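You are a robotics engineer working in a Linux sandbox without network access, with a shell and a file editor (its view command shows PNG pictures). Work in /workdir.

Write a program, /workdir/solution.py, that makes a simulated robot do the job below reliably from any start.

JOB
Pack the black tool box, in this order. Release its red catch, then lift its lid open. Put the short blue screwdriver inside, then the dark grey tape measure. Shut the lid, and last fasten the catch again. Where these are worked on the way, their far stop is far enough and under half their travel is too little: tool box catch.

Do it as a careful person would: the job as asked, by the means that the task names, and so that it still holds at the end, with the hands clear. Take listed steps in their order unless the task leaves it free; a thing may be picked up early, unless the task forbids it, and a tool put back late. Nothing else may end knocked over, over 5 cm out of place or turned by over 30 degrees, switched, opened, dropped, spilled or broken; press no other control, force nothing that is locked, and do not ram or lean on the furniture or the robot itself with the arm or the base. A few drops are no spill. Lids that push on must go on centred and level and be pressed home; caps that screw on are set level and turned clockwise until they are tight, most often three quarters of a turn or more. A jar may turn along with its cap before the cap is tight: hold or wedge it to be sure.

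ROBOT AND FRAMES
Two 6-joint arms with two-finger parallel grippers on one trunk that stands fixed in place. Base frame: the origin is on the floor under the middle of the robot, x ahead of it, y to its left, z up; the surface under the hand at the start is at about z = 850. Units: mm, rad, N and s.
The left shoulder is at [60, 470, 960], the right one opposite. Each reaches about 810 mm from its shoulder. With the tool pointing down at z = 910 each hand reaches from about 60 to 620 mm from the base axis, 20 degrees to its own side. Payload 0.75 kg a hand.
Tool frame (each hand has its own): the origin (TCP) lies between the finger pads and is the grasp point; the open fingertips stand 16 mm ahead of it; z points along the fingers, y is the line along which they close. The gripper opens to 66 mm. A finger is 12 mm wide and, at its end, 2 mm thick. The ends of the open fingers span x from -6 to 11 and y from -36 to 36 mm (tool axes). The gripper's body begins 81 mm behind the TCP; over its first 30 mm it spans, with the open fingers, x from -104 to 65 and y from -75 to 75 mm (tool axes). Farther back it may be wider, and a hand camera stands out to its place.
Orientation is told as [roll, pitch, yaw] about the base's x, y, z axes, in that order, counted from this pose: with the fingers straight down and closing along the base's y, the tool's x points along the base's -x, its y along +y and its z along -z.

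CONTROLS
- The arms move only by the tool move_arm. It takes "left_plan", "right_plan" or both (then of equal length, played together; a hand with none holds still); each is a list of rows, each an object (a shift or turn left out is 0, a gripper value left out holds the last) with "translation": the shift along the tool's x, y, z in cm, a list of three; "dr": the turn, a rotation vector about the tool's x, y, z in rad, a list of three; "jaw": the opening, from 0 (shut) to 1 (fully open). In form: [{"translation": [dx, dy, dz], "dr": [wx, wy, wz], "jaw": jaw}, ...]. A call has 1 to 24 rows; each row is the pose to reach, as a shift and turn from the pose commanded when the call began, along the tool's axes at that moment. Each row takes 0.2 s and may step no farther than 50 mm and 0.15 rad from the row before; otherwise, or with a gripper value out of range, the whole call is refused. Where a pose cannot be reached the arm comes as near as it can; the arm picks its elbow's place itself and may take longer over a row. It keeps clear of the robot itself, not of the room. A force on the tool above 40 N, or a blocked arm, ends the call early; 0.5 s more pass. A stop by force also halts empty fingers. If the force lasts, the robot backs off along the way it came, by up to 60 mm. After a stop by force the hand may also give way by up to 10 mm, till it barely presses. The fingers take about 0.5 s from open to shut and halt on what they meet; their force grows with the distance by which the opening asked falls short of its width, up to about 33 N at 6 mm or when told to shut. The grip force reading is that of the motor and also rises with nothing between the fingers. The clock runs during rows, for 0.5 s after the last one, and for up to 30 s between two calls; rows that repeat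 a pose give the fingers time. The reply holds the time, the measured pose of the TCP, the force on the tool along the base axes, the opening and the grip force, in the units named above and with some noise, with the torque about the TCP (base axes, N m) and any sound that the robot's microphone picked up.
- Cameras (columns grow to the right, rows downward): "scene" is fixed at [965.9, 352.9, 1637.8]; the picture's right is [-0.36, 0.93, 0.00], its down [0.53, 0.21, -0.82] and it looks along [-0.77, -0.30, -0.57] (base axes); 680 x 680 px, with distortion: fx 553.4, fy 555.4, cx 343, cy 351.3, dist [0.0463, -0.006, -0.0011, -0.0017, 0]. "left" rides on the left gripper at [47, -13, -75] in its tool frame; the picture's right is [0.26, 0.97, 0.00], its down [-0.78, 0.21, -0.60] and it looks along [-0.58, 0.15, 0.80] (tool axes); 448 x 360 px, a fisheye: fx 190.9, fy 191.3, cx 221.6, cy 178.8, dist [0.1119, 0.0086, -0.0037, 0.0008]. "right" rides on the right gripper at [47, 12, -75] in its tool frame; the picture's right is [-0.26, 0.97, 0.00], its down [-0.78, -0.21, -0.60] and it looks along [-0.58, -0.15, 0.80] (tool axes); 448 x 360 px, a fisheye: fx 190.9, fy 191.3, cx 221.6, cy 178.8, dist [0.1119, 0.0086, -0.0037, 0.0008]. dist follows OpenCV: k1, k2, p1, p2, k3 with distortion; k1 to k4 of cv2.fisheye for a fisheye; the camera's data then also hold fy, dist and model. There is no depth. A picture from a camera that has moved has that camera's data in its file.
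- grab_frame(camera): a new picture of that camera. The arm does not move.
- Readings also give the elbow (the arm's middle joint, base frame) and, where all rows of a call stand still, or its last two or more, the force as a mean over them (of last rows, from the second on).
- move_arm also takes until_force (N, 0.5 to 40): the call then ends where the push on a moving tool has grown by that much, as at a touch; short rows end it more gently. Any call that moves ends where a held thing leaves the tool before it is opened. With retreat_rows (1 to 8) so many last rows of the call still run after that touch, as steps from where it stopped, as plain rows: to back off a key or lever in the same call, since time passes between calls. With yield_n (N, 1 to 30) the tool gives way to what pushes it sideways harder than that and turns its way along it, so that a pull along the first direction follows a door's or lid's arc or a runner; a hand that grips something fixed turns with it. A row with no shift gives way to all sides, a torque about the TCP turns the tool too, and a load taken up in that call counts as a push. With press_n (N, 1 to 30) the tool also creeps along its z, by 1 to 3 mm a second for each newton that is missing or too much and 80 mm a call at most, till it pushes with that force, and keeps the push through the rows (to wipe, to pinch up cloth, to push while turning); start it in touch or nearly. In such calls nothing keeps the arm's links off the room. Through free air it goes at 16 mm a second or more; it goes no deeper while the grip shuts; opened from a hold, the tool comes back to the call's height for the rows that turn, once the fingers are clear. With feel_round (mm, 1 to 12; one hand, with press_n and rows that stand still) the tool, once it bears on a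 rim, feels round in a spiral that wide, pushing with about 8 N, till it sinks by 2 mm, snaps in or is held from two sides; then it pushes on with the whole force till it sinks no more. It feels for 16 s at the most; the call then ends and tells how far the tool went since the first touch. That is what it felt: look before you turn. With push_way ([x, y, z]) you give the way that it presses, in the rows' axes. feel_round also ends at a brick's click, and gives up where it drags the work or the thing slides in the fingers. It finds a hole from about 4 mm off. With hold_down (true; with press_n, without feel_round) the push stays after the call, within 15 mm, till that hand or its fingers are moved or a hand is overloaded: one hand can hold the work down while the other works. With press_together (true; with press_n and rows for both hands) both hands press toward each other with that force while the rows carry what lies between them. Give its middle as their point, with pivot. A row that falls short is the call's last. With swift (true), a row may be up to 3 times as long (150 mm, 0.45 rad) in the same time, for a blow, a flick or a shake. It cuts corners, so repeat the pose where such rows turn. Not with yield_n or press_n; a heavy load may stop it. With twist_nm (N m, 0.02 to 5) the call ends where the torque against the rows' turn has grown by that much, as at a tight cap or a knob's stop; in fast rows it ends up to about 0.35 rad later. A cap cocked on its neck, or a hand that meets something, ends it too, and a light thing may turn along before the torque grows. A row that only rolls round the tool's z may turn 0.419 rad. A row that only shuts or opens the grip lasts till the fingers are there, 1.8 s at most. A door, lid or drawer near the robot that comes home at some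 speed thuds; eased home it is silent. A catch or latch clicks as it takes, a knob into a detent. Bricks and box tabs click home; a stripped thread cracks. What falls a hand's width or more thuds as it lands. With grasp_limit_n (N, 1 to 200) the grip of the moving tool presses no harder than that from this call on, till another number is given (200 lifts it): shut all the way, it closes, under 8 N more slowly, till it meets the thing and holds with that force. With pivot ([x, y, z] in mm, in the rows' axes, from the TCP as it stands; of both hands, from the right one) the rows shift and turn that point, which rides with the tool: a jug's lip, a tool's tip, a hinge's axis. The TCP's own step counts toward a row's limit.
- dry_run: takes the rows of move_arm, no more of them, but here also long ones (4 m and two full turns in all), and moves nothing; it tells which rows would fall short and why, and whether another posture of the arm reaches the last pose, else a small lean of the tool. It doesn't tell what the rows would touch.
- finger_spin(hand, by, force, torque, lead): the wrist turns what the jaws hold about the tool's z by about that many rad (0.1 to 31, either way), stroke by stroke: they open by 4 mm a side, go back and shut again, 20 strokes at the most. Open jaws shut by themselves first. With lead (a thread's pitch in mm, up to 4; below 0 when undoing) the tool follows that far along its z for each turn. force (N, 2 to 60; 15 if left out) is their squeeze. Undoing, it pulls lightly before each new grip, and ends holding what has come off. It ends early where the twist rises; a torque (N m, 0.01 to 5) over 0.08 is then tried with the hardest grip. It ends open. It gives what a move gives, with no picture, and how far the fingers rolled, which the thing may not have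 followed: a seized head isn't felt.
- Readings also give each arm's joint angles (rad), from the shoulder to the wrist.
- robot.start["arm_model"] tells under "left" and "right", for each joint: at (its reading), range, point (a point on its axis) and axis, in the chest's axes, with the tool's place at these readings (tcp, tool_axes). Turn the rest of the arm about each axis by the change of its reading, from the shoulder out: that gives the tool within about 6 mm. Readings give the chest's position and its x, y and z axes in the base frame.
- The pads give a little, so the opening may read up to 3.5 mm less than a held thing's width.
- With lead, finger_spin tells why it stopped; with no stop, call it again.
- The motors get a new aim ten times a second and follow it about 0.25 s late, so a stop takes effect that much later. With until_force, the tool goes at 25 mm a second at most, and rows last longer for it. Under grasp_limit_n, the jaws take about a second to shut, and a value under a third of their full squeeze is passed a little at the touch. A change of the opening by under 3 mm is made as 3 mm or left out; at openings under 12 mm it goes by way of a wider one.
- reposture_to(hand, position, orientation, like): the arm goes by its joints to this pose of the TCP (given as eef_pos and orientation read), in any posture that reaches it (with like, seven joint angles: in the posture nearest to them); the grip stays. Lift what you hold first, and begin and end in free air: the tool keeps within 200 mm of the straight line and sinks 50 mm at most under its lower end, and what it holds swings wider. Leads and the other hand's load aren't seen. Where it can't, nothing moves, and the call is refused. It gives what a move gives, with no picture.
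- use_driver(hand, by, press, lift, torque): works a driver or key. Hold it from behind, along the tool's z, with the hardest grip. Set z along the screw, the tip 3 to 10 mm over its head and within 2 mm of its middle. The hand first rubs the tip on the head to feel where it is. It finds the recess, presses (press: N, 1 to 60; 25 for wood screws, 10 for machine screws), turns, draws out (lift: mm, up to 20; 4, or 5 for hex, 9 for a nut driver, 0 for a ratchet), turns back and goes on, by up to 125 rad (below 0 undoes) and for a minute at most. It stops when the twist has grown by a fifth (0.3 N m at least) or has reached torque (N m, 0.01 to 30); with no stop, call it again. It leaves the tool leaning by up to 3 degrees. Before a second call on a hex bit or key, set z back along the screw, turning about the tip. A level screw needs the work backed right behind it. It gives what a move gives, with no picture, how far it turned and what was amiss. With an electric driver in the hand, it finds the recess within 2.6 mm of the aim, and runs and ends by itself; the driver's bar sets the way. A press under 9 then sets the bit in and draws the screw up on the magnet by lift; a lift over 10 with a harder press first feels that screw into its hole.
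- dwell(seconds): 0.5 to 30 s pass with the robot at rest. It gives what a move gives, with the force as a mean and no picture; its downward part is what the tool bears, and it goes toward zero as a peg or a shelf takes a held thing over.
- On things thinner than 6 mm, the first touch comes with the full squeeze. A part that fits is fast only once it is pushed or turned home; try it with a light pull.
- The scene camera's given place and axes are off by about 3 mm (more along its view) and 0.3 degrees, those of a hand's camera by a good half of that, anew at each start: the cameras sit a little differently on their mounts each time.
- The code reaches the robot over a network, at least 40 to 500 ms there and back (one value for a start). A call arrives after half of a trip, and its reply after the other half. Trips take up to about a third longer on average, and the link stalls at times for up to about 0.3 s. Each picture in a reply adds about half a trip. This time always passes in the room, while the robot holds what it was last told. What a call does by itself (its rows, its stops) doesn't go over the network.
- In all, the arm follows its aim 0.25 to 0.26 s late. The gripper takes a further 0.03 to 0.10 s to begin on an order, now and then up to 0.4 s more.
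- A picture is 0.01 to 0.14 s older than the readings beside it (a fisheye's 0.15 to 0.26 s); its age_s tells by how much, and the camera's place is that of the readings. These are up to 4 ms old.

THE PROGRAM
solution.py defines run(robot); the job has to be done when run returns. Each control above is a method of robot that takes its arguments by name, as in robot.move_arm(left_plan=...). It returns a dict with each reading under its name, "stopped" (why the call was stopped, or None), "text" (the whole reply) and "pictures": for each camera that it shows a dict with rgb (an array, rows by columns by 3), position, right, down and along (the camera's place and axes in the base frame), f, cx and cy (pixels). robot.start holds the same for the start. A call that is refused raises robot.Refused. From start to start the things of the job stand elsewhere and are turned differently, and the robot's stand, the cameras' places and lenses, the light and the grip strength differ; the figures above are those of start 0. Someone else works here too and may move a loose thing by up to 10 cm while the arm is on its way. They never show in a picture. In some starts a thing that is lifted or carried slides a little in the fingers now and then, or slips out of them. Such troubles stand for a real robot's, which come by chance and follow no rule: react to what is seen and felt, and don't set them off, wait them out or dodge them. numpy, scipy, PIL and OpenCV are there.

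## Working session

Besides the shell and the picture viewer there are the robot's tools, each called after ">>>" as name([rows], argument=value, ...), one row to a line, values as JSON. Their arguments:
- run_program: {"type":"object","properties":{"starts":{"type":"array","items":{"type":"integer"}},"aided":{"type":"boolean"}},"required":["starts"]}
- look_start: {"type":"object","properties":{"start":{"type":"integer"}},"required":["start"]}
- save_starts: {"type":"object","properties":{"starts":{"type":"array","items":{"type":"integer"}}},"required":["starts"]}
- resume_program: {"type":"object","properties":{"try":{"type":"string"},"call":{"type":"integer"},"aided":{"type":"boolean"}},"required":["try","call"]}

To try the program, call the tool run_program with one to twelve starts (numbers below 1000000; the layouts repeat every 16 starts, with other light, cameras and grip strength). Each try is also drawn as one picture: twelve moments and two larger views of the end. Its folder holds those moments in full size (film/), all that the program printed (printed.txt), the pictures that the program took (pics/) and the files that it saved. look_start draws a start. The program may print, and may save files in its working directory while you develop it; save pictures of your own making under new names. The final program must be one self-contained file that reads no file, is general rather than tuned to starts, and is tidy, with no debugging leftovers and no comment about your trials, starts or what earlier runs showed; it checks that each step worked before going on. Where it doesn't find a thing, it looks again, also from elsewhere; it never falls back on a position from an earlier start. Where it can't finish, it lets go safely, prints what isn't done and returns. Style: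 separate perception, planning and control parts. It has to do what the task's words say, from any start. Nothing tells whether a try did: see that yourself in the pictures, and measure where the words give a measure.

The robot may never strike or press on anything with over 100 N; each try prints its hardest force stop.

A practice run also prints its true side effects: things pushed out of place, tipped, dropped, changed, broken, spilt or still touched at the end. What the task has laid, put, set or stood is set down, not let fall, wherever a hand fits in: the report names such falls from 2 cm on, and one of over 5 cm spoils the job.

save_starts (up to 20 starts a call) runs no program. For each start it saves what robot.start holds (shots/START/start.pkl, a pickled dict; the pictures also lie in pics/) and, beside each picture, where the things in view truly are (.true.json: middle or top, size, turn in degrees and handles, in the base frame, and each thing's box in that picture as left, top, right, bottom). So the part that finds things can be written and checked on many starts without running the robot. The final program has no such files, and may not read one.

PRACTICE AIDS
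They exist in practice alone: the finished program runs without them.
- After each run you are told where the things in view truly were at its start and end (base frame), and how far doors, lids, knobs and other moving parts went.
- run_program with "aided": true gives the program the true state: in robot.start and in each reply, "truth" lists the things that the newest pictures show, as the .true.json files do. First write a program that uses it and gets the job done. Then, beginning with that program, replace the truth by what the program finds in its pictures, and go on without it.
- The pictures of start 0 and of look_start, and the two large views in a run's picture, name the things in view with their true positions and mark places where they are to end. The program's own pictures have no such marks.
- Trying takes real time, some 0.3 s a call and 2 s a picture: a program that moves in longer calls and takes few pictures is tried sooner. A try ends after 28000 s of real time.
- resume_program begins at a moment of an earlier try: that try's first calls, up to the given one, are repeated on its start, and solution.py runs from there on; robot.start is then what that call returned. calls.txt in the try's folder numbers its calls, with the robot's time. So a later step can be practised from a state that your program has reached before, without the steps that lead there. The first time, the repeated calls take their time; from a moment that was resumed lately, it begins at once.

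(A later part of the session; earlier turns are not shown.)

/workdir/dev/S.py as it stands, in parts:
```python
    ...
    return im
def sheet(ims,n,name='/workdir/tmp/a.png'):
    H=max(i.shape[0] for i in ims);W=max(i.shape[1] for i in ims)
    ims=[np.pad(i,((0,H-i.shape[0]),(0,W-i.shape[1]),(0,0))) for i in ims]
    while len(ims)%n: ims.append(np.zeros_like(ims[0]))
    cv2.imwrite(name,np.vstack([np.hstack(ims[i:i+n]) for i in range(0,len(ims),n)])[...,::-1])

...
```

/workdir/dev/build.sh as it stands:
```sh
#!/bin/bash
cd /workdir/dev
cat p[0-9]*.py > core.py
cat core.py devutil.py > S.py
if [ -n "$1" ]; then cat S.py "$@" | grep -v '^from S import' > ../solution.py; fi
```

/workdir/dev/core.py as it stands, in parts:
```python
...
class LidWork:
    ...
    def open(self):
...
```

View /workdir/runs/020_start1004/film.png

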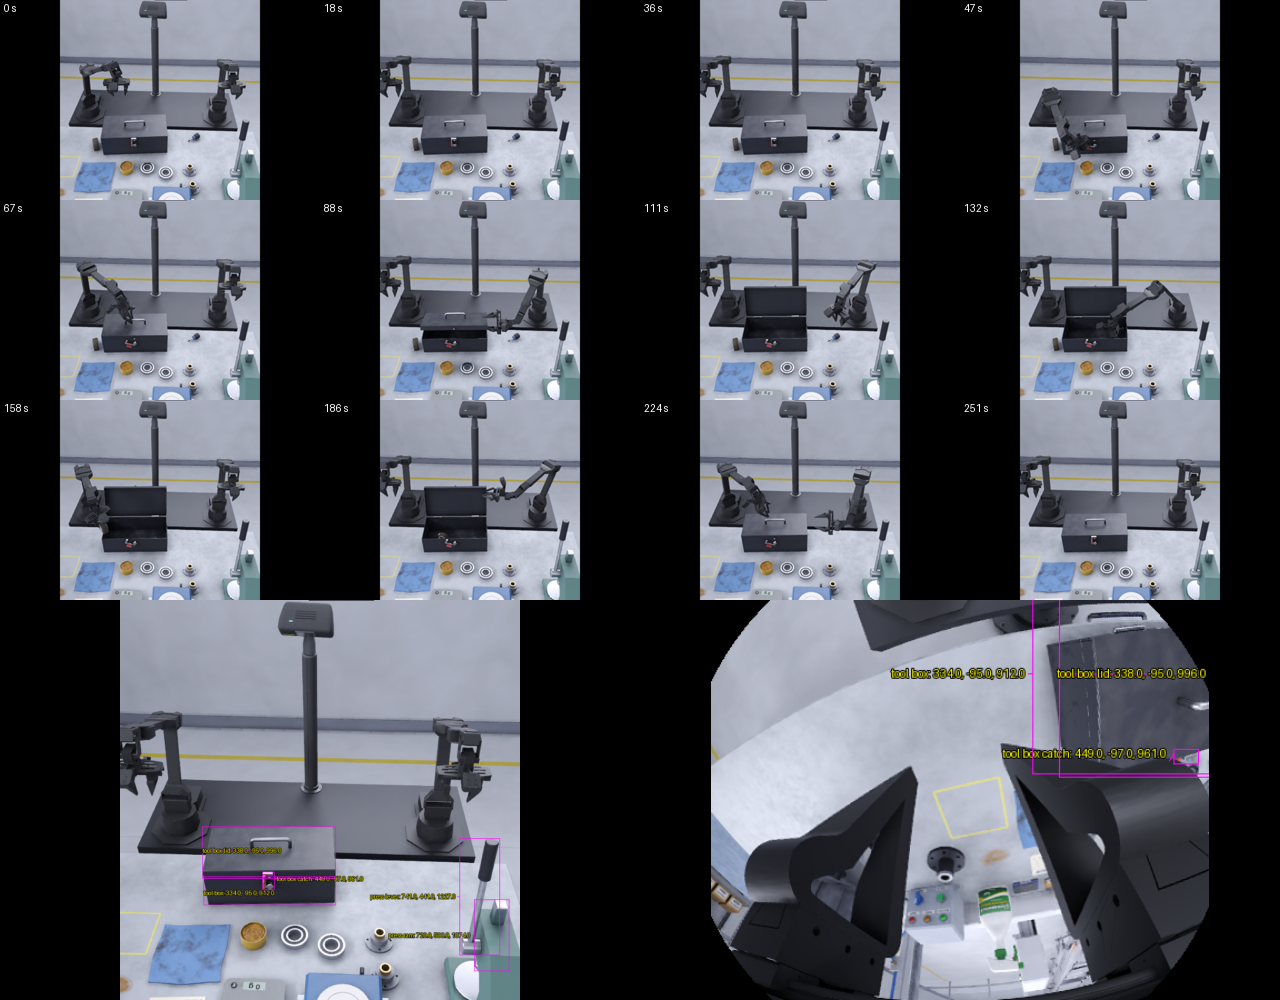

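```bash
cd /workdir/runs/020_start1000; ls . film pics; head -5 calls.txt; ls pics/*.json | head -3; cat pics/$(ls pics | grep json | tail -1) | head -c 600
```

```text
.:
calls.txt
film
film.png
pics
printed.txt
solution.py

film:
00_0s.png
01_16s.png
02_38s.png
03_52s.png
04_76s.png
05_99s.png
06_121s.png
07_147s.png
08_177s.png
09_199s.png
10_240s.png
11_277s.png

pics:
000_left.json
000_left.png
000_right.json
000_right.png
000_scene.json
000_scene.png
003_scene.json
003_scene.png
006_left.json
006_left.png
008_left.json
008_left.png
011_left.json
011_left.png
015_right.json
015_right.png
017_right.json
017_right.png
020_right.json
020_right.png
024_left.json
024_left.png
027_left.json
027_left.png
035_left.json
035_left.png
041_left.json
041_left.png
047_right.json
047_right.png
061_right.json
061_right.png
066_left.json
066_left.png
068_left.json
068_left.png
071_left.json
071_left.png
077_left.json
077_left.png
082_left.json
082_left.png
086_right.json
086_right.png
088_right.json
088_right.png
091_right.json
091_right.png
098_right.json
098_right.png
103_right.json
103_right.png
107_right.json
107_right.png
115_left.json
115_left.png
128_left.json
128_left.png
132_left.json
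132_left.png
136_left.json
136_left.png
143_left.json
143_left.png
1 3.3 s move_arm
2 4.6 s move_arm
3 4.8 s grab_frame
4 10.0 s move_arm
5 10.2 s grab_frame
pics/000_left.json
pics/000_right.json
pics/000_scene.json
{"position": [220.6, 128.1, 1061.3], "right": [0.1809, -0.6089, 0.7724], "down": [-0.9781, -0.1938, 0.0762], "along": [0.1033, -0.7692, -0.6305], "f": 190.9, "cx": 221.6, "cy": 178.8, "fy": 191.3, "dist": [0.1119, 0.0086, -0.0037, 0.0008], "model": "fisheye", "age_s": 0.224}
```

```bash
cd /workdir/dev; cat > ver.py <<'E'
import sys,glob,json,cv2,numpy as np,itertools,os
# per run: hand views after each set-down, and the last film frame
tiles=[]
for d in sorted(sum([glob.glob('/workdir/runs/'+p) for p in sys.argv[1:]],[])):
    ps=sorted(glob.glob(d+'/pics/*.png'))[3:]
    groups=[list(g) for k,g in itertools.groupby(ps,lambda p:p.split('_')[-1])]
    big=[g for g in groups if len(g)>=4 and int(os.path.basename(g[-1])[:3])>55]
    def over(g):
        # last picture that looks steeply down
        c=[p for p in g if json.load(open(p[:-3]+'json'))['along'][2]<-0.6]
        return c[-1] if c else g[-1]
    ims=[cv2.imread(over(g)) for g in big[:2]]
    while len(ims)<2: ims.append(np.zeros((360,448,3),np.uint8))
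    ims=[cv2.resize((255*(i/255.)**.55).astype(np.uint8),(224,180),interpolation=cv2.INTER_AREA) for i in ims]
    f=cv2.imread(sorted(glob.glob(d+'/film/*'))[-1]); h,w=f.shape[:2]
    f=cv2.resize(f[int(.35*h):int(.9*h),int(.05*w):int(.95*w)],(294,180),interpolation=cv2.INTER_AREA)
    t=np.hstack(ims+[f]); cv2.putText(t,d.split('start')[-1],(2,14),0,.5,(0,255,255),1); tiles.append(t)
while len(tiles)%2: tiles.append(0*tiles[0])
cv2.imwrite('/workdir/tmp/a.png',np.vstack([np.hstack(tiles[i:i+2]) for i in range(0,len(tiles),2)]))
E
python ver.py '020_*'
```

```text
(no output)
```

View /workdir/tmp/a.png

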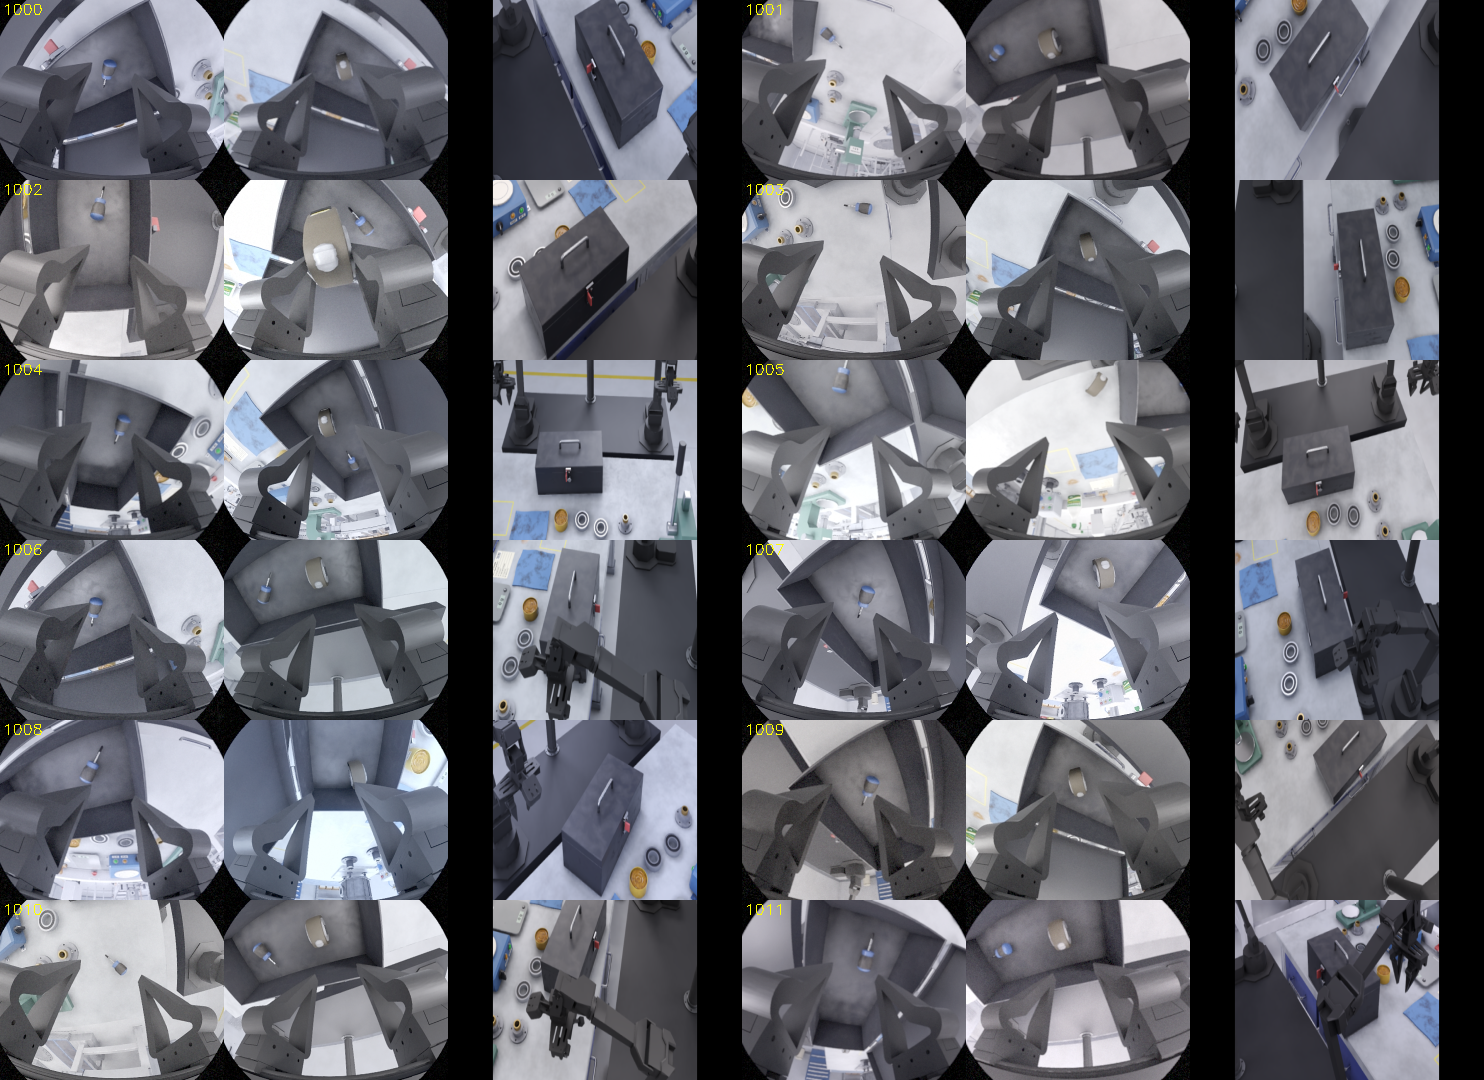

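```bash
cd /workdir/dev; sed -i 's/\[2\]<-0.6\]/[2]<-0.3]/' ver.py; python ver.py '020_start100[1235]' '020_start1010'
```

```text
(no output)
```

View /workdir/tmp/a.png

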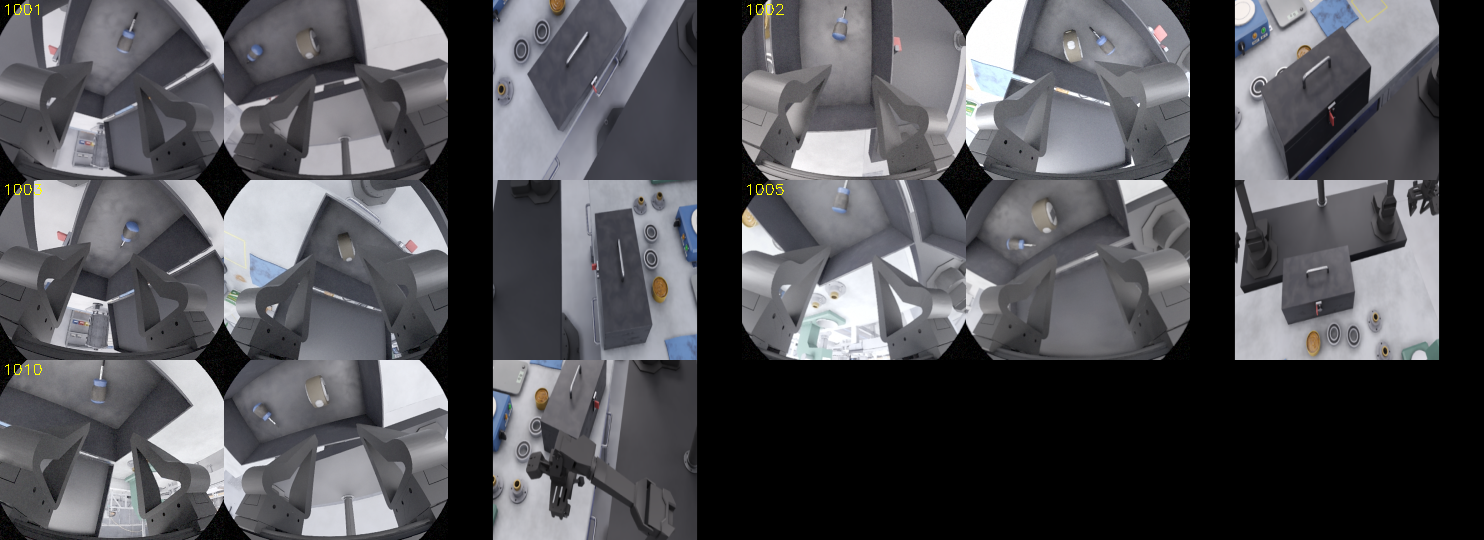

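```bash
cd /workdir/dev; cp core.py ../bak/final_v1.py; ./build.sh dbg.py
```

```text
(no output)
```

>>> run_program(starts=[2004,2005,2006,2007,2012,2013,2014,2015,2016,2028,2029,2027], aided=true)

```text
start 2004: the program ran to its end; ended at 281 s after 123 calls; force stops 0; side effects: none; picture: runs/021_start2004/film.png
truly, at the start (base frame, mm): tool box catch middle [189.0, -41.0, 961.0], turned to 0.0 degrees (shut 0.0, open 70.0); tool box lid middle [300.0, -50.0, 996.0], turned to -0.0 degrees (shut 0.0, open 105.0); stubby screwdriver middle [363.0, 256.0, 866.0], turned -100.0 degrees; tool box middle [304.0, -50.0, 912.0], turned 0.0 degrees; tape measure middle [330.0, -351.0, 883.0], turned 109.0 degrees; bronze bush of cover one middle [500.0, 270.0, 884.0], slid to 0.0 (shut 0.0, open 14.0); bearing cover middle [500.0, 270.0, 865.0], turned -90.0 degrees; press ram middle [720.0, 450.0, 1074.0], slid to -0.0 (shut 0.0, open 42.0)
truly, at the end (base frame, mm): tool box catch middle [188.0, -45.0, 961.0], turned to 0.0 degrees (shut 0.0, open 70.0); tool box lid middle [299.0, -54.0, 996.0], turned to -0.0 degrees (shut 0.0, open 105.0); tool box middle [303.0, -54.0, 912.0], turned 0.0 degrees; bronze bush of cover one middle [500.0, 270.0, 884.0], slid to 0.0 (shut 0.0, open 14.0); bearing cover middle [500.0, 270.0, 865.0], turned -90.0 degrees; press ram middle [720.0, 450.0, 1074.0], slid to -0.0 (shut 0.0, open 42.0)
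truly, parts that move: tool box catch turns from 0 (shut) to 70 (open) degrees: 0 at the start, 0 to 70 on the way, 0 at the end; tool box lid turns from 0 (shut) to 105 (open) degrees: -0 at the start, -0 to 105 on the way, -0 at the end; bronze bush of cover one slides from 0 (shut) to 14 (open) mm: 0 at the start, 0 to 0 on the way, 0 at the end; press ram slides from 0 (shut) to 42 (open) mm: -0 at the start, -0 to -0 on the way, -0 at the end; press lever turns from 0 (shut) to 95 (open) degrees: -0 at the start, -0 to -0 on the way, -0 at the end; bronze bush of cover two slides from 0 (shut) to 14 (open) mm: 0 at the start, 0 to 0 on the way, 0 at the end; right bench drawer slides from 0 (shut) to 380 (open) mm: 0 at the start, 0 to 0 on the way, 0 at the end; left bench drawer slides from 0 (shut) to 380 (open) mm: 0 at the start, 0 to 0 on the way, 0 at the end
The tool box is packed and fastened.

start 2005: the program ran to its end; ended at 282 s after 126 calls; force stops 0; side effects: none; picture: runs/021_start2005/film.png
truly, at the start (base frame, mm): tool box catch middle [250.0, -43.0, 961.0], turned to 0.0 degrees (shut 0.0, open 70.0); tool box lid middle [361.0, -55.0, 996.0], turned to -0.0 degrees (shut 0.0, open 105.0); stubby screwdriver middle [348.0, 251.0, 866.0], turned 80.0 degrees; tool box middle [365.0, -55.0, 912.0], turned -1.0 degrees; tape measure middle [324.0, -483.0, 883.0], turned -117.0 degrees; grease tin middle [580.0, -144.0, 869.0], turned -90.0 degrees; press ram middle [720.0, 450.0, 1074.0], slid to -0.0 (shut 0.0, open 42.0); press lever middle [741.0, 391.0, 1227.0], turned to -0.0 degrees (shut 0.0, open 95.0)
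truly, at the end (base frame, mm): tool box catch middle [244.0, -49.0, 961.0], turned to 0.0 degrees (shut 0.0, open 70.0); tool box lid middle [354.0, -63.0, 996.0], turned to -0.0 degrees (shut 0.0, open 105.0); tool box middle [358.0, -63.0, 912.0], turned -2.0 degrees
truly, parts that move: tool box catch turns from 0 (shut) to 70 (open) degrees: 0 at the start, 0 to 70 on the way, 0 at the end; tool box lid turns from 0 (shut) to 105 (open) degrees: -0 at the start, -0 to 105 on the way, -0 at the end; press ram slides from 0 (shut) to 42 (open) mm: -0 at the start, -0 to -0 on the way, -0 at the end; press lever turns from 0 (shut) to 95 (open) degrees: -0 at the start, -0 to -0 on the way, -0 at the end; bronze bush of cover one slides from 0 (shut) to 14 (open) mm: 0 at the start, 0 to 0 on the way, 0 at the end; bronze bush of cover two slides from 0 (shut) to 14 (open) mm: 0 at the start, 0 to 0 on the way, 0 at the end; heater switch turns from 0 (shut) to 90 (open) degrees: 0 at the start, 0 to 0 on the way, 0 at the end; left bench drawer slides from 0 (shut) to 380 (open) mm: 0 at the start, 0 to 0 on the way, 0 at the end
The tool box is packed and fastened.

start 2006: the program ran to its end; ended at 279 s after 123 calls; force stops 0; side effects: none; picture: runs/021_start2006/film.png
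truly, at the start (base frame, mm): tool box catch middle [309.0, -25.0, 961.0], turned to 0.0 degrees (shut 0.0, open 70.0); tool box lid middle [420.0, -34.0, 996.0], turned to -0.0 degrees (shut 0.0, open 105.0); stubby screwdriver middle [428.0, 357.0, 866.0], turned 111.0 degrees; tool box middle [424.0, -34.0, 912.0], turned 0.0 degrees; tape measure middle [458.0, -289.0, 883.0], turned -124.0 degrees
truly, at the end (base frame, mm): tool box catch middle [310.0, -28.0, 961.0], turned to 0.0 degrees (shut 0.0, open 70.0); tool box lid middle [421.0, -36.0, 996.0], turned to -0.0 degrees (shut 0.0, open 105.0); tool box middle [425.0, -36.0, 912.0], turned 0.0 degrees
truly, parts that move: tool box catch turns from 0 (shut) to 70 (open) degrees: 0 at the start, 0 to 70 on the way, 0 at the end; tool box lid turns from 0 (shut) to 105 (open) degrees: -0 at the start, -0 to 105 on the way, -0 at the end; bronze bush of cover one slides from 0 (shut) to 14 (open) mm: 0 at the start, 0 to 0 on the way, 0 at the end; bronze bush of cover two slides from 0 (shut) to 14 (open) mm: 0 at the start, 0 to 0 on the way, 0 at the end; heater switch turns from 0 (shut) to 90 (open) degrees: 0 at the start, 0 to 0 on the way, 0 at the end; right bench drawer slides from 0 (shut) to 380 (open) mm: 0 at the start, 0 to 0 on the way, 0 at the end; left bench drawer slides from 0 (shut) to 380 (open) mm: 0 at the start, 0 to 0 on the way, 0 at the end; parts scale tare button slides from 0 (shut) to 2 (open) mm: -0 at the start, -0 to -0 on the way, -0 at the end
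The tool box is packed and fastened.

start 2007: the program ran to its end; ended at 249 s after 114 calls; force stops 0; side effects: none; picture: runs/021_start2007/film.png
truly, at the start (base frame, mm): tool box catch middle [255.0, -137.0, 961.0], turned to 0.0 degrees (shut 0.0, open 70.0); tool box lid middle [365.0, -120.0, 996.0], turned to -0.0 degrees (shut 0.0, open 105.0); stubby screwdriver middle [332.0, 176.0, 866.0], turned 155.0 degrees; tool box middle [369.0, -119.0, 912.0], turned 13.0 degrees; tape measure middle [437.0, -412.0, 883.0], turned -103.0 degrees; press ram middle [720.0, 500.0, 1074.0], slid to -0.0 (shut 0.0, open 42.0); press lever middle [741.0, 441.0, 1227.0], turned to -0.0 degrees (shut 0.0, open 95.0)
truly, at the end (base frame, mm): tool box catch middle [255.0, -148.0, 961.0], turned to 0.0 degrees (shut 0.0, open 70.0); tool box lid middle [364.0, -129.0, 996.0], turned to -0.0 degrees (shut 0.0, open 105.0); stubby screwdriver middle [342.0, -13.0, 869.0], turned 118.0 degrees; tool box middle [368.0, -128.0, 912.0], turned 14.0 degrees; tape measure middle [397.0, -211.0, 886.0], turned -76.0 degrees; press ram middle [720.0, 500.0, 1074.0], slid to -0.0 (shut 0.0, open 42.0); press lever middle [741.0, 441.0, 1227.0], turned to -0.0 degrees (shut 0.0, open 95.0)
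truly, parts that move: tool box catch turns from 0 (shut) to 70 (open) degrees: 0 at the start, 0 to 70 on the way, 0 at the end; tool box lid turns from 0 (shut) to 105 (open) degrees: -0 at the start, -0 to 105 on the way, -0 at the end; press ram slides from 0 (shut) to 42 (open) mm: -0 at the start, -0 to -0 on the way, -0 at the end; press lever turns from 0 (shut) to 95 (open) degrees: -0 at the start, -0 to -0 on the way, -0 at the end; bronze bush of cover one slides from 0 (shut) to 14 (open) mm: 0 at the start, 0 to 0 on the way, 0 at the end; right bench drawer slides from 0 (shut) to 380 (open) mm: 0 at the start, 0 to 0 on the way, 0 at the end; parts scale tare button slides from 0 (shut) to 2 (open) mm: -0 at the start, -0 to -0 on the way, -0 at the end; left bench drawer slides from 0 (shut) to 380 (open) mm: 0 at the start, 0 to 0 on the way, 0 at the end
The tool box is packed and fastened.

start 2012: the program ran to its end; ended at 378 s after 165 calls; force stops 0; side effects: none; picture: runs/021_start2012/film.png
truly, at the start (base frame, mm): tool box catch middle [465.0, -96.0, 961.0], turned to 0.0 degrees (shut 0.0, open 70.0); tool box lid middle [354.0, -97.0, 996.0], turned to -0.0 degrees (shut 0.0, open 105.0); stubby screwdriver middle [313.0, 283.0, 866.0], turned -54.0 degrees; tool box middle [350.0, -97.0, 912.0], turned -175.0 degrees; tape measure middle [407.0, -347.0, 883.0], turned -162.0 degrees; press ram middle [720.0, 500.0, 1074.0], slid to -0.0 (shut 0.0, open 42.0); press lever middle [741.0, 441.0, 1227.0], turned to -0.0 degrees (shut 0.0, open 95.0)
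truly, at the end (base frame, mm): tool box catch middle [450.0, -91.0, 961.0], turned to 0.0 degrees (shut 0.0, open 70.0); tool box lid middle [339.0, -90.0, 996.0], turned to -0.0 degrees (shut 0.0, open 105.0); tool box middle [334.0, -90.0, 912.0], turned -176.0 degrees
truly, parts that move: tool box catch turns from 0 (shut) to 70 (open) degrees: 0 at the start, 0 to 70 on the way, 0 at the end; tool box lid turns from 0 (shut) to 105 (open) degrees: -0 at the start, -0 to 105 on the way, -0 at the end; press ram slides from 0 (shut) to 42 (open) mm: -0 at the start, -0 to -0 on the way, -0 at the end; press lever turns from 0 (shut) to 95 (open) degrees: -0 at the start, -0 to -0 on the way, -0 at the end; bronze bush of cover one slides from 0 (shut) to 14 (open) mm: 0 at the start, 0 to 0 on the way, 0 at the end; right bench drawer slides from 0 (shut) to 380 (open) mm: 0 at the start, 0 to 0 on the way, 0 at the end; heater switch turns from 0 (shut) to 90 (open) degrees: 0 at the start, 0 to 0 on the way, 0 at the end; bronze bush of cover two slides from 0 (shut) to 14 (open) mm: 0 at the start, 0 to 0 on the way, 0 at the end
While trying to fasten the catch: the box doesn't look as expected.
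While trying to fasten the catch: the box doesn't look as expected.
The tool box is packed and fastened.

start 2013: the program ran to its end; ended at 254 s after 111 calls; force stops 0; side effects: none; picture: runs/021_start2013/film.png
truly, at the start (base frame, mm): tool box catch middle [431.0, -103.0, 961.0], turned to 0.0 degrees (shut 0.0, open 70.0); tool box lid middle [321.0, -88.0, 996.0], turned to -0.0 degrees (shut 0.0, open 105.0); stubby screwdriver middle [310.0, 271.0, 866.0], turned -163.0 degrees; tool box middle [317.0, -88.0, 912.0], turned 177.0 degrees; tape measure middle [268.0, -367.0, 883.0], turned 134.0 degrees; grease tin middle [514.0, -150.0, 869.0], turned -90.0 degrees; press ram middle [720.0, 400.0, 1074.0], slid to -0.0 (shut 0.0, open 42.0); bronze bush of cover one middle [504.0, 220.0, 884.0], slid to 0.0 (shut 0.0, open 14.0)
truly, at the end (base frame, mm): tool box catch middle [432.0, -92.0, 961.0], turned to 0.0 degrees (shut 0.0, open 70.0); tool box lid middle [321.0, -81.0, 996.0], turned to -0.0 degrees (shut 0.0, open 105.0); stubby screwdriver middle [310.0, -11.0, 869.0], turned -137.0 degrees; tool box middle [317.0, -81.0, 912.0], turned 179.0 degrees; tape measure middle [309.0, -168.0, 886.0], turned -106.0 degrees; bronze bush of cover one middle [504.0, 220.0, 884.0], slid to 0.0 (shut 0.0, open 14.0)
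truly, parts that move: tool box catch turns from 0 (shut) to 70 (open) degrees: 0 at the start, 0 to 70 on the way, 0 at the end; tool box lid turns from 0 (shut) to 105 (open) degrees: -0 at the start, -0 to 105 on the way, -0 at the end; press ram slides from 0 (shut) to 42 (open) mm: -0 at the start, -0 to -0 on the way, -0 at the end; bronze bush of cover one slides from 0 (shut) to 14 (open) mm: 0 at the start, 0 to 0 on the way, 0 at the end; bronze bush of cover two slides from 0 (shut) to 14 (open) mm: 0 at the start, 0 to 0 on the way, 0 at the end; left bench drawer slides from 0 (shut) to 380 (open) mm: 0 at the start, 0 to 0 on the way, 0 at the end; right bench drawer slides from 0 (shut) to 380 (open) mm: 0 at the start, 0 to 0 on the way, 0 at the end; parts scale tare button slides from 0 (shut) to 2 (open) mm: -0 at the start, -0 to -0 on the way, -0 at the end
The tool box is packed and fastened.

start 2014: the program ran to its end; ended at 316 s after 131 calls; force stops 0; side effects: none; picture: runs/021_start2014/film.png
truly, at the start (base frame, mm): tool box catch middle [284.0, -7.0, 961.0], turned to 0.0 degrees (shut 0.0, open 70.0); tool box lid middle [395.0, -17.0, 996.0], turned to -0.0 degrees (shut 0.0, open 105.0); stubby screwdriver middle [394.0, 294.0, 866.0], turned -37.0 degrees; tool box middle [399.0, -17.0, 912.0], turned 0.0 degrees; tape measure middle [446.0, -339.0, 883.0], turned 112.0 degrees; bronze bush of cover one middle [620.0, 331.0, 884.0], slid to 0.0 (shut 0.0, open 14.0)
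truly, at the end (base frame, mm): tool box catch middle [283.0, -11.0, 961.0], turned to 0.0 degrees (shut 0.0, open 70.0); tool box lid middle [393.0, -20.0, 996.0], turned to -0.0 degrees (shut 0.0, open 105.0); tool box middle [398.0, -20.0, 912.0], turned 0.0 degrees
truly, parts that move: tool box catch turns from 0 (shut) to 70 (open) degrees: 0 at the start, 0 to 70 on the way, 0 at the end; tool box lid turns from 0 (shut) to 105 (open) degrees: -0 at the start, -0 to 105 on the way, -0 at the end; bronze bush of cover one slides from 0 (shut) to 14 (open) mm: 0 at the start, 0 to 0 on the way, 0 at the end; bronze bush of cover two slides from 0 (shut) to 14 (open) mm: 0 at the start, 0 to 0 on the way, 0 at the end; heater switch turns from 0 (shut) to 90 (open) degrees: 0 at the start, 0 to 0 on the way, 0 at the end; right bench drawer slides from 0 (shut) to 380 (open) mm: 0 at the start, 0 to 0 on the way, 0 at the end; parts scale tare button slides from 0 (shut) to 2 (open) mm: -0 at the start, -0 to -0 on the way, -0 at the end; left bench drawer slides from 0 (shut) to 380 (open) mm: 0 at the start, 0 to 0 on the way, 0 at the end
The tool box is packed and fastened.

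start 2015: the program ran to its end; ended at 288 s after 119 calls; force stops 0; side effects: none; picture: runs/021_start2015/film.png
truly, at the start (base frame, mm): tool box catch middle [241.0, 59.0, 961.0], turned to 0.0 degrees (shut 0.0, open 70.0); tool box lid middle [352.0, 50.0, 996.0], turned to -0.0 degrees (shut 0.0, open 105.0); stubby screwdriver middle [401.0, 398.0, 866.0], turned -139.0 degrees; tool box middle [356.0, 50.0, 912.0], turned 0.0 degrees; tape measure middle [312.0, -293.0, 883.0], turned 141.0 degrees; ball bearing middle [552.0, 120.0, 859.0], turned -90.0 degrees
truly, at the end (base frame, mm): tool box catch middle [240.0, 52.0, 961.0], turned to 0.0 degrees (shut 0.0, open 70.0); tool box lid middle [350.0, 46.0, 996.0], turned to -0.0 degrees (shut 0.0, open 105.0); tool box middle [355.0, 46.0, 912.0], turned 1.0 degrees; bronze bush of cover one middle [552.0, 370.0, 884.0], slid to 0.0 (shut 0.0, open 14.0); bearing cover middle [552.0, 370.0, 865.0], turned -90.0 degrees
truly, parts that move: tool box catch turns from 0 (shut) to 70 (open) degrees: 0 at the start, 0 to 70 on the way, 0 at the end; tool box lid turns from 0 (shut) to 105 (open) degrees: -0 at the start, -0 to 105 on the way, -0 at the end; bronze bush of cover one slides from 0 (shut) to 14 (open) mm: 0 at the start, 0 to 0 on the way, 0 at the end; bronze bush of cover two slides from 0 (shut) to 14 (open) mm: 0 at the start, 0 to 0 on the way, 0 at the end; left bench drawer slides from 0 (shut) to 380 (open) mm: 0 at the start, 0 to 0 on the way, 0 at the end; right bench drawer slides from 0 (shut) to 380 (open) mm: 0 at the start, 0 to 0 on the way, 0 at the end; parts scale tare button slides from 0 (shut) to 2 (open) mm: -0 at the start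, -0 to -0 on the way, -0 at the end; press ram slides from 0 (shut) to 42 (open) mm: -0 at the start, -0 to -0 on the way, -0 at the end
The tool box is packed and fastened.

start 2016: the program ran to its end; ended at 280 s after 120 calls; force stops 0; side effects: none; picture: runs/021_start2016/film.png
truly, at the start (base frame, mm): tool box catch middle [455.0, -68.0, 961.0], turned to 0.0 degrees (shut 0.0, open 70.0); tool box lid middle [346.0, -89.0, 996.0], turned to -0.0 degrees (shut 0.0, open 105.0); stubby screwdriver middle [274.0, 339.0, 866.0], turned 138.0 degrees; tool box middle [342.0, -90.0, 912.0], turned -165.0 degrees; tape measure middle [317.0, -409.0, 883.0], turned -82.0 degrees; press ram middle [720.0, 500.0, 1074.0], slid to -0.0 (shut 0.0, open 42.0); grease tin middle [580.0, -116.0, 869.0], turned -90.0 degrees; press lever middle [741.0, 440.0, 1227.0], turned to -0.0 degrees (shut 0.0, open 95.0)
truly, at the end (base frame, mm): tool box catch middle [452.0, -69.0, 961.0], turned to 0.0 degrees (shut 0.0, open 70.0); tool box lid middle [342.0, -89.0, 996.0], turned to -0.0 degrees (shut 0.0, open 105.0); tool box middle [338.0, -90.0, 912.0], turned -165.0 degrees
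truly, parts that move: tool box catch turns from 0 (shut) to 70 (open) degrees: 0 at the start, 0 to 70 on the way, 0 at the end; tool box lid turns from 0 (shut) to 105 (open) degrees: -0 at the start, -0 to 105 on the way, -0 at the end; press ram slides from 0 (shut) to 42 (open) mm: -0 at the start, -0 to -0 on the way, -0 at the end; press lever turns from 0 (shut) to 95 (open) degrees: -0 at the start, -0 to -0 on the way, -0 at the end; bronze bush of cover one slides from 0 (shut) to 14 (open) mm: 0 at the start, 0 to 0 on the way, 0 at the end; right bench drawer slides from 0 (shut) to 380 (open) mm: 0 at the start, 0 to 0 on the way, 0 at the end; parts scale tare button slides from 0 (shut) to 2 (open) mm: -0 at the start, -0 to -0 on the way, -0 at the end; heater switch turns from 0 (shut) to 90 (open) degrees: 0 at the start, 0 to 0 on the way, 0 at the end
The tool box is packed and fastened.

start 2028: the program ran to its end; ended at 463 s after 198 calls; force stops 7, the hardest at 48 N; side effects: tool box was pushed out of place; picture: runs/021_start2028/film.png
truly, at the start (base frame, mm): tool box catch middle [465.0, -96.0, 961.0], turned to 0.0 degrees (shut 0.0, open 70.0); tool box lid middle [354.0, -97.0, 996.0], turned to -0.0 degrees (shut 0.0, open 105.0); stubby screwdriver middle [313.0, 283.0, 866.0], turned -54.0 degrees; tool box middle [350.0, -97.0, 912.0], turned -175.0 degrees; tape measure middle [407.0, -347.0, 883.0], turned -162.0 degrees; press ram middle [720.0, 500.0, 1074.0], slid to -0.0 (shut 0.0, open 42.0); grease tin middle [580.0, -125.0, 869.0], turned -90.0 degrees; press lever middle [741.0, 441.0, 1227.0], turned to -0.0 degrees (shut 0.0, open 95.0)
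truly, at the end (base frame, mm): tool box catch middle [473.0, -287.0, 938.0], turned to 70.0 degrees (shut 0.0, open 70.0); tool box lid middle [206.0, -257.0, 1063.0], turned to 105.0 degrees (shut 0.0, open 105.0); stubby screwdriver middle [374.0, 192.0, 859.0], turned -24.0 degrees; tool box middle [359.0, -261.0, 912.0], turned 179.0 degrees; tape measure middle [404.0, -478.0, 884.0], turned 179.0 degrees; press ram middle [720.0, 500.0, 1074.0], slid to -0.0 (shut 0.0, open 42.0); press lever middle [741.0, 441.0, 1227.0], turned to -0.0 degrees (shut 0.0, open 95.0)
truly, parts that move: tool box catch turns from 0 (shut) to 70 (open) degrees: 0 at the start, 0 to 70 on the way, 70 at the end; tool box lid turns from 0 (shut) to 105 (open) degrees: -0 at the start, -0 to 105 on the way, 105 at the end; press ram slides from 0 (shut) to 42 (open) mm: -0 at the start, -0 to -0 on the way, -0 at the end; press lever turns from 0 (shut) to 95 (open) degrees: -0 at the start, -0 to -0 on the way, -0 at the end; bronze bush of cover one slides from 0 (shut) to 14 (open) mm: 0 at the start, 0 to 0 on the way, 0 at the end; bronze bush of cover two slides from 0 (shut) to 14 (open) mm: 0 at the start, 0 to 0 on the way, 0 at the end; right bench drawer slides from 0 (shut) to 380 (open) mm: 0 at the start, 0 to 0 on the way, 0 at the end; heater switch turns from 0 (shut) to 90 (open) degrees: 0 at the start, 0 to 0 on the way, 0 at the end
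While trying to release the catch: the catch doesn't reach its stop.
While trying to put the screwdriver in: something is in the way in the box.
While trying to put the screwdriver in: something is in the way in the box.
While trying to put the screwdriver in: the tool box can't be found.
While trying to put the screwdriver in: the tool box can't be found.
Not done: put the screwdriver in, put the tape measure in, shut the lid, fasten the catch.

start 2029: the program ran to its end; ended at 243 s after 120 calls; force stops 0; side effects: none; picture: runs/021_start2029/film.png
truly, at the start (base frame, mm): tool box catch middle [431.0, -103.0, 961.0], turned to 0.0 degrees (shut 0.0, open 70.0); tool box lid middle [321.0, -88.0, 996.0], turned to -0.0 degrees (shut 0.0, open 105.0); stubby screwdriver middle [310.0, 271.0, 866.0], turned -163.0 degrees; tool box middle [317.0, -88.0, 912.0], turned 177.0 degrees; tape measure middle [268.0, -367.0, 883.0], turned 134.0 degrees; grease tin middle [514.0, -150.0, 869.0], turned -90.0 degrees; ball bearing middle [504.0, -30.0, 859.0], turned -90.0 degrees; press ram middle [720.0, 400.0, 1074.0], slid to -0.0 (shut 0.0, open 42.0); bronze bush of cover one middle [504.0, 220.0, 884.0], slid to 0.0 (shut 0.0, open 14.0)
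truly, at the end (base frame, mm): tool box catch middle [435.0, -99.0, 961.0], turned to 0.0 degrees (shut 0.0, open 70.0); tool box lid middle [325.0, -86.0, 996.0], turned to -0.0 degrees (shut 0.0, open 105.0); stubby screwdriver middle [308.0, -12.0, 869.0], turned -138.0 degrees; tool box middle [320.0, -85.0, 912.0], turned 177.0 degrees; tape measure middle [334.0, -169.0, 886.0], turned 162.0 degrees; press ram middle [720.0, 400.0, 1074.0], slid to -0.0 (shut 0.0, open 42.0); bronze bush of cover one middle [504.0, 220.0, 884.0], slid to 0.0 (shut 0.0, open 14.0)
truly, parts that move: tool box catch turns from 0 (shut) to 70 (open) degrees: 0 at the start, 0 to 70 on the way, 0 at the end; tool box lid turns from 0 (shut) to 105 (open) degrees: -0 at the start, -0 to 105 on the way, -0 at the end; press ram slides from 0 (shut) to 42 (open) mm: -0 at the start, -0 to -0 on the way, -0 at the end; bronze bush of cover one slides from 0 (shut) to 14 (open) mm: 0 at the start, 0 to 0 on the way, 0 at the end; bronze bush of cover two slides from 0 (shut) to 14 (open) mm: 0 at the start, 0 to 0 on the way, 0 at the end; left bench drawer slides from 0 (shut) to 380 (open) mm: 0 at the start, 0 to 0 on the way, 0 at the end; right bench drawer slides from 0 (shut) to 380 (open) mm: 0 at the start, 0 to 0 on the way, 0 at the end; heater switch turns from 0 (shut) to 90 (open) degrees: 0 at the start, 0 to 0 on the way, 0 at the end
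The tool box is packed and fastened.

start 2027: the program ran to its end; ended at 294 s after 133 calls; force stops 0; side effects: none; picture: runs/021_start2027/film.png
truly, at the start (base frame, mm): tool box catch middle [373.0, -41.0, 961.0], turned to 0.0 degrees (shut 0.0, open 70.0); tool box lid middle [484.0, -50.0, 996.0], turned to -0.0 degrees (shut 0.0, open 105.0); stubby screwdriver middle [459.0, 262.0, 866.0], turned -23.0 degrees; tool box middle [488.0, -50.0, 912.0], turned 0.0 degrees; tape measure middle [536.0, -304.0, 883.0], turned -4.0 degrees
truly, at the end (base frame, mm): tool box catch middle [376.0, -43.0, 961.0], turned to 0.0 degrees (shut 0.0, open 70.0); tool box lid middle [487.0, -51.0, 996.0], turned to -0.0 degrees (shut 0.0, open 105.0); tool box middle [491.0, -51.0, 912.0], turned 1.0 degrees
truly, parts that move: tool box catch turns from 0 (shut) to 70 (open) degrees: 0 at the start, 0 to 70 on the way, 0 at the end; tool box lid turns from 0 (shut) to 105 (open) degrees: -0 at the start, -0 to 105 on the way, -0 at the end; right bench drawer slides from 0 (shut) to 380 (open) mm: 0 at the start, 0 to 0 on the way, 0 at the end; bronze bush of cover one slides from 0 (shut) to 14 (open) mm: 0 at the start, 0 to 0 on the way, 0 at the end; left bench drawer slides from 0 (shut) to 380 (open) mm: 0 at the start, 0 to 0 on the way, 0 at the end; bronze bush of cover two slides from 0 (shut) to 14 (open) mm: 0 at the start, 0 to 0 on the way, 0 at the end; heater switch turns from 0 (shut) to 90 (open) degrees: 0 at the start, 0 to 0 on the way, 0 at the end; press lever turns from 0 (shut) to 95 (open) degrees: -0 at the start, -0 to -0 on the way, -0 at the end
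The tool box is packed and fastened.
```

```bash
cd /workdir/dev; python tl.py '021_start2028' '021_start2012' | cut -c1-170; grep -n 'FIT\|^> \|CATCH' ../runs/021_start2028/notes.txt | head -50 | cut -c1-130
```

```text
== 021_start2028
    _push 70 view 9   FIT [0.96, 99.97, 5.07] [-0.0, -2.9] err [3.9, 5.9, 0.2]
    _push 70 view 9   FIT [0.95, 107.14, 5.23] [-0.0, -3.4] err [6.5, 3.9, 0.4]
    _lower c110 l rows9  STOP lid 105.0
    _put c135 l rows20 BOX -8,-47,0.3 lid 105.0
    _put view 42   FIT [0.38, 21.55, 2.82] [105.0, 67.9] err [12.1, 55.6, -0.2]
    _put view 42   FIT [0.51, 25.56, 1.58] [105.0, 67.9] err [-0.3, 53.9, 0.4]
    _lower c137 l rows17 BOX 1,-29,-0.8 STOP lid 105.0
    _lower c138 l rows12  STOP lid 105.0
    _lower view 43   FIT [0.59, 25.95, 1.06] [105.0, 67.9] err [-1.5, 82.9, -0.6]
    _lower view 43   FIT [0.59, 25.6, 0.92] [105.0, 67.9] err [-1.8, 82.9, -0.6]
    _lower c143 l rows17 BOX 11,-27,-2.8 STOP lid 105.0
    _lower c144 l rows11 BOX 7,-43,-2.2 STOP lid 105.0
    _lower c145 l rows6 BOX 1,-13,-0.3 lid 105.0
    _lower view 44   FIT [0.24, 15.79, 1.1] [105.0, 67.9] err [-23.2, 167.3, 1.5]
    _lower view 44   FIT [0.24, 15.72, 1.01] [105.0, 67.9] err [-23.5, 167.3, 1.4]
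    _lower view 45   FIT [0.39, 23.67, 2.54] [105.0, 67.9] err [-17.1, 167.4, 1.7]
    _lower view 45   FIT [0.39, 23.08, 2.52] [105.0, 67.9] err [-17.2, 167.5, 1.7]
    _lower c152 l rows17  STOP lid 105.0
    _lower c154 l rows4 BOX 1,-4,-0.3 STOP lid 105.0
    _lower c157 l rows9  STOP lid 105.0
== 021_start2012
    _take_handle right 25 c28 r rows16 BOX -12,2,-1.4 ['heard: thud lid -0.0
    _take_handle right 25 view 11   FIT [0.68, 30.9, 4.02] [-0.0, 67.0] err [14.0, 0.5, 1.6]
    _push view 28   FIT [0.65, 67.57, 1.59] [-0.0, 72.4] err [3.8, 4.7, -0.2]
    _push view 28   FIT [0.64, 66.55, 1.4] [-0.0, 72.4] err [2.8, 4.8, 0.0]
    _push view 38   FIT [0.65, 65.2, 1.88] [-0.0, 73.4] err [3.3, 4.6, -0.0]
    _push view 38   FIT [0.67, 68.56, 1.47] [-0.0, 73.9] err [3.5, 7.2, -0.1]
    _push view 48   FIT [0.69, 67.51, 1.34] [-0.0, 72.5] err [2.9, 4.9, 0.0]
    _push c159 r rows2 BOX -0,5,0.8 lid -0.0
1:> find_box 
6:  FIT [0.85, 45.39, 1.86] [-0.0, 0.7] err [-0.5, 6.8, -0.3]
9:  FIT [0.97, 100.12, 1.38] [-0.0, 0.7] err [-1.4, 4.7, -0.1]
12:  FIT [0.82, 46.34, 1.39] [-0.0, 0.8] err [-1.5, 5.3, -0.1]
16:  FIT [0.94, 50.19, 1.48] [-0.0, 0.6] err [-1.7, 4.3, -0.2]
19:  FIT [0.95, 79.63, 1.52] [-0.0, 0.7] err [-0.1, 4.9, -0.1]
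22:  FIT [0.93, 96.69, 0.75] [-0.0, 0.6] err [-0.2, 5.2, -0.1]
24:> _measure
27:  FIT [0.91, 42.44, 1.03] [-0.0, 0.6] err [0.2, 5.6, -0.1]
30:  CATCH est 3.0 true 0.0
31:> _push 70
34:  FIT [0.96, 99.97, 5.07] [-0.0, -2.9] err [3.9, 5.9, 0.2]
35:  FIT [0.95, 107.14, 5.23] [-0.0, -3.4] err [6.5, 3.9, 0.4]
40:> _measure right
42:  FIT [0.85, 46.3, 2.8] [-0.0, -3.6] err [7.1, 4.7, 0.5]
43:  CATCH est 60.0 true 70.0
44:> _push 70
47:  FIT [0.81, 56.29, 1.89] [-0.0, 60.0] err [7.2, 2.6, 0.6]
53:> _measure right
55:  FIT [0.85, 46.23, 0.63] [-0.0, 59.8] err [7.5, 2.5, 0.7]
56:  CATCH est 56.0 true 70.0
57:> _push 70
60:  FIT [0.82, 56.57, 1.13] [-0.0, 56.2] err [7.5, 1.4, 0.8]
66:> _measure right
68:  FIT [0.85, 44.54, 0.72] [-0.0, 56.1] err [7.7, 1.3, 0.9]
69:  CATCH est 53.0 true 70.0
73:> find_box 
77:  FIT [0.91, 45.24, 0.65] [-0.0, 71.1] err [3.2, 7.2, 0.4]
80:  FIT [0.98, 113.25, 0.89] [-0.0, 71.0] err [3.2, 7.1, 0.5]
83:  FIT [0.82, 43.61, 1.21] [-0.0, 71.0] err [3.2, 7.2, 0.5]
87:  FIT [0.88, 33.93, 3.8] [-0.0, 70.7] err [4.8, 7.1, 0.7]
90:  FIT [0.94, 75.66, 3.98] [-0.0, 70.7] err [5.1, 7.0, 0.7]
93:  FIT [0.89, 90.54, 2.19] [-0.0, 70.9] err [4.5, 7.6, 0.6]
95:> _measure
98:  FIT [0.92, 43.86, 1.21] [-0.0, 70.9] err [4.5, 7.9, 0.6]
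101:  CATCH est 70.0 true 70.0
102:> open
103:> _take_handle right 25
106:  FIT [0.84, 43.15, 1.58] [-0.0, 70.0] err [3.8, 7.5, 0.5]
109:> _raise_handle right 
112:> _take_edge left 105
115:  FIT [0.92, 69.47, 2.11] [23.5, 70.0] err [4.0, 7.6, 0.2]
121:> _swing_edge left 
125:> _confirm left 105
127:  FIT [0.87, 64.29, 1.11] [105.0, 70.0] err [4.8, 7.6, -0.4]
128:> open
129:> stow screwdriver
130:> _find screwdriver
134:> _choose_grip screwdriver 
136:> _pick screwdriver  left 
```

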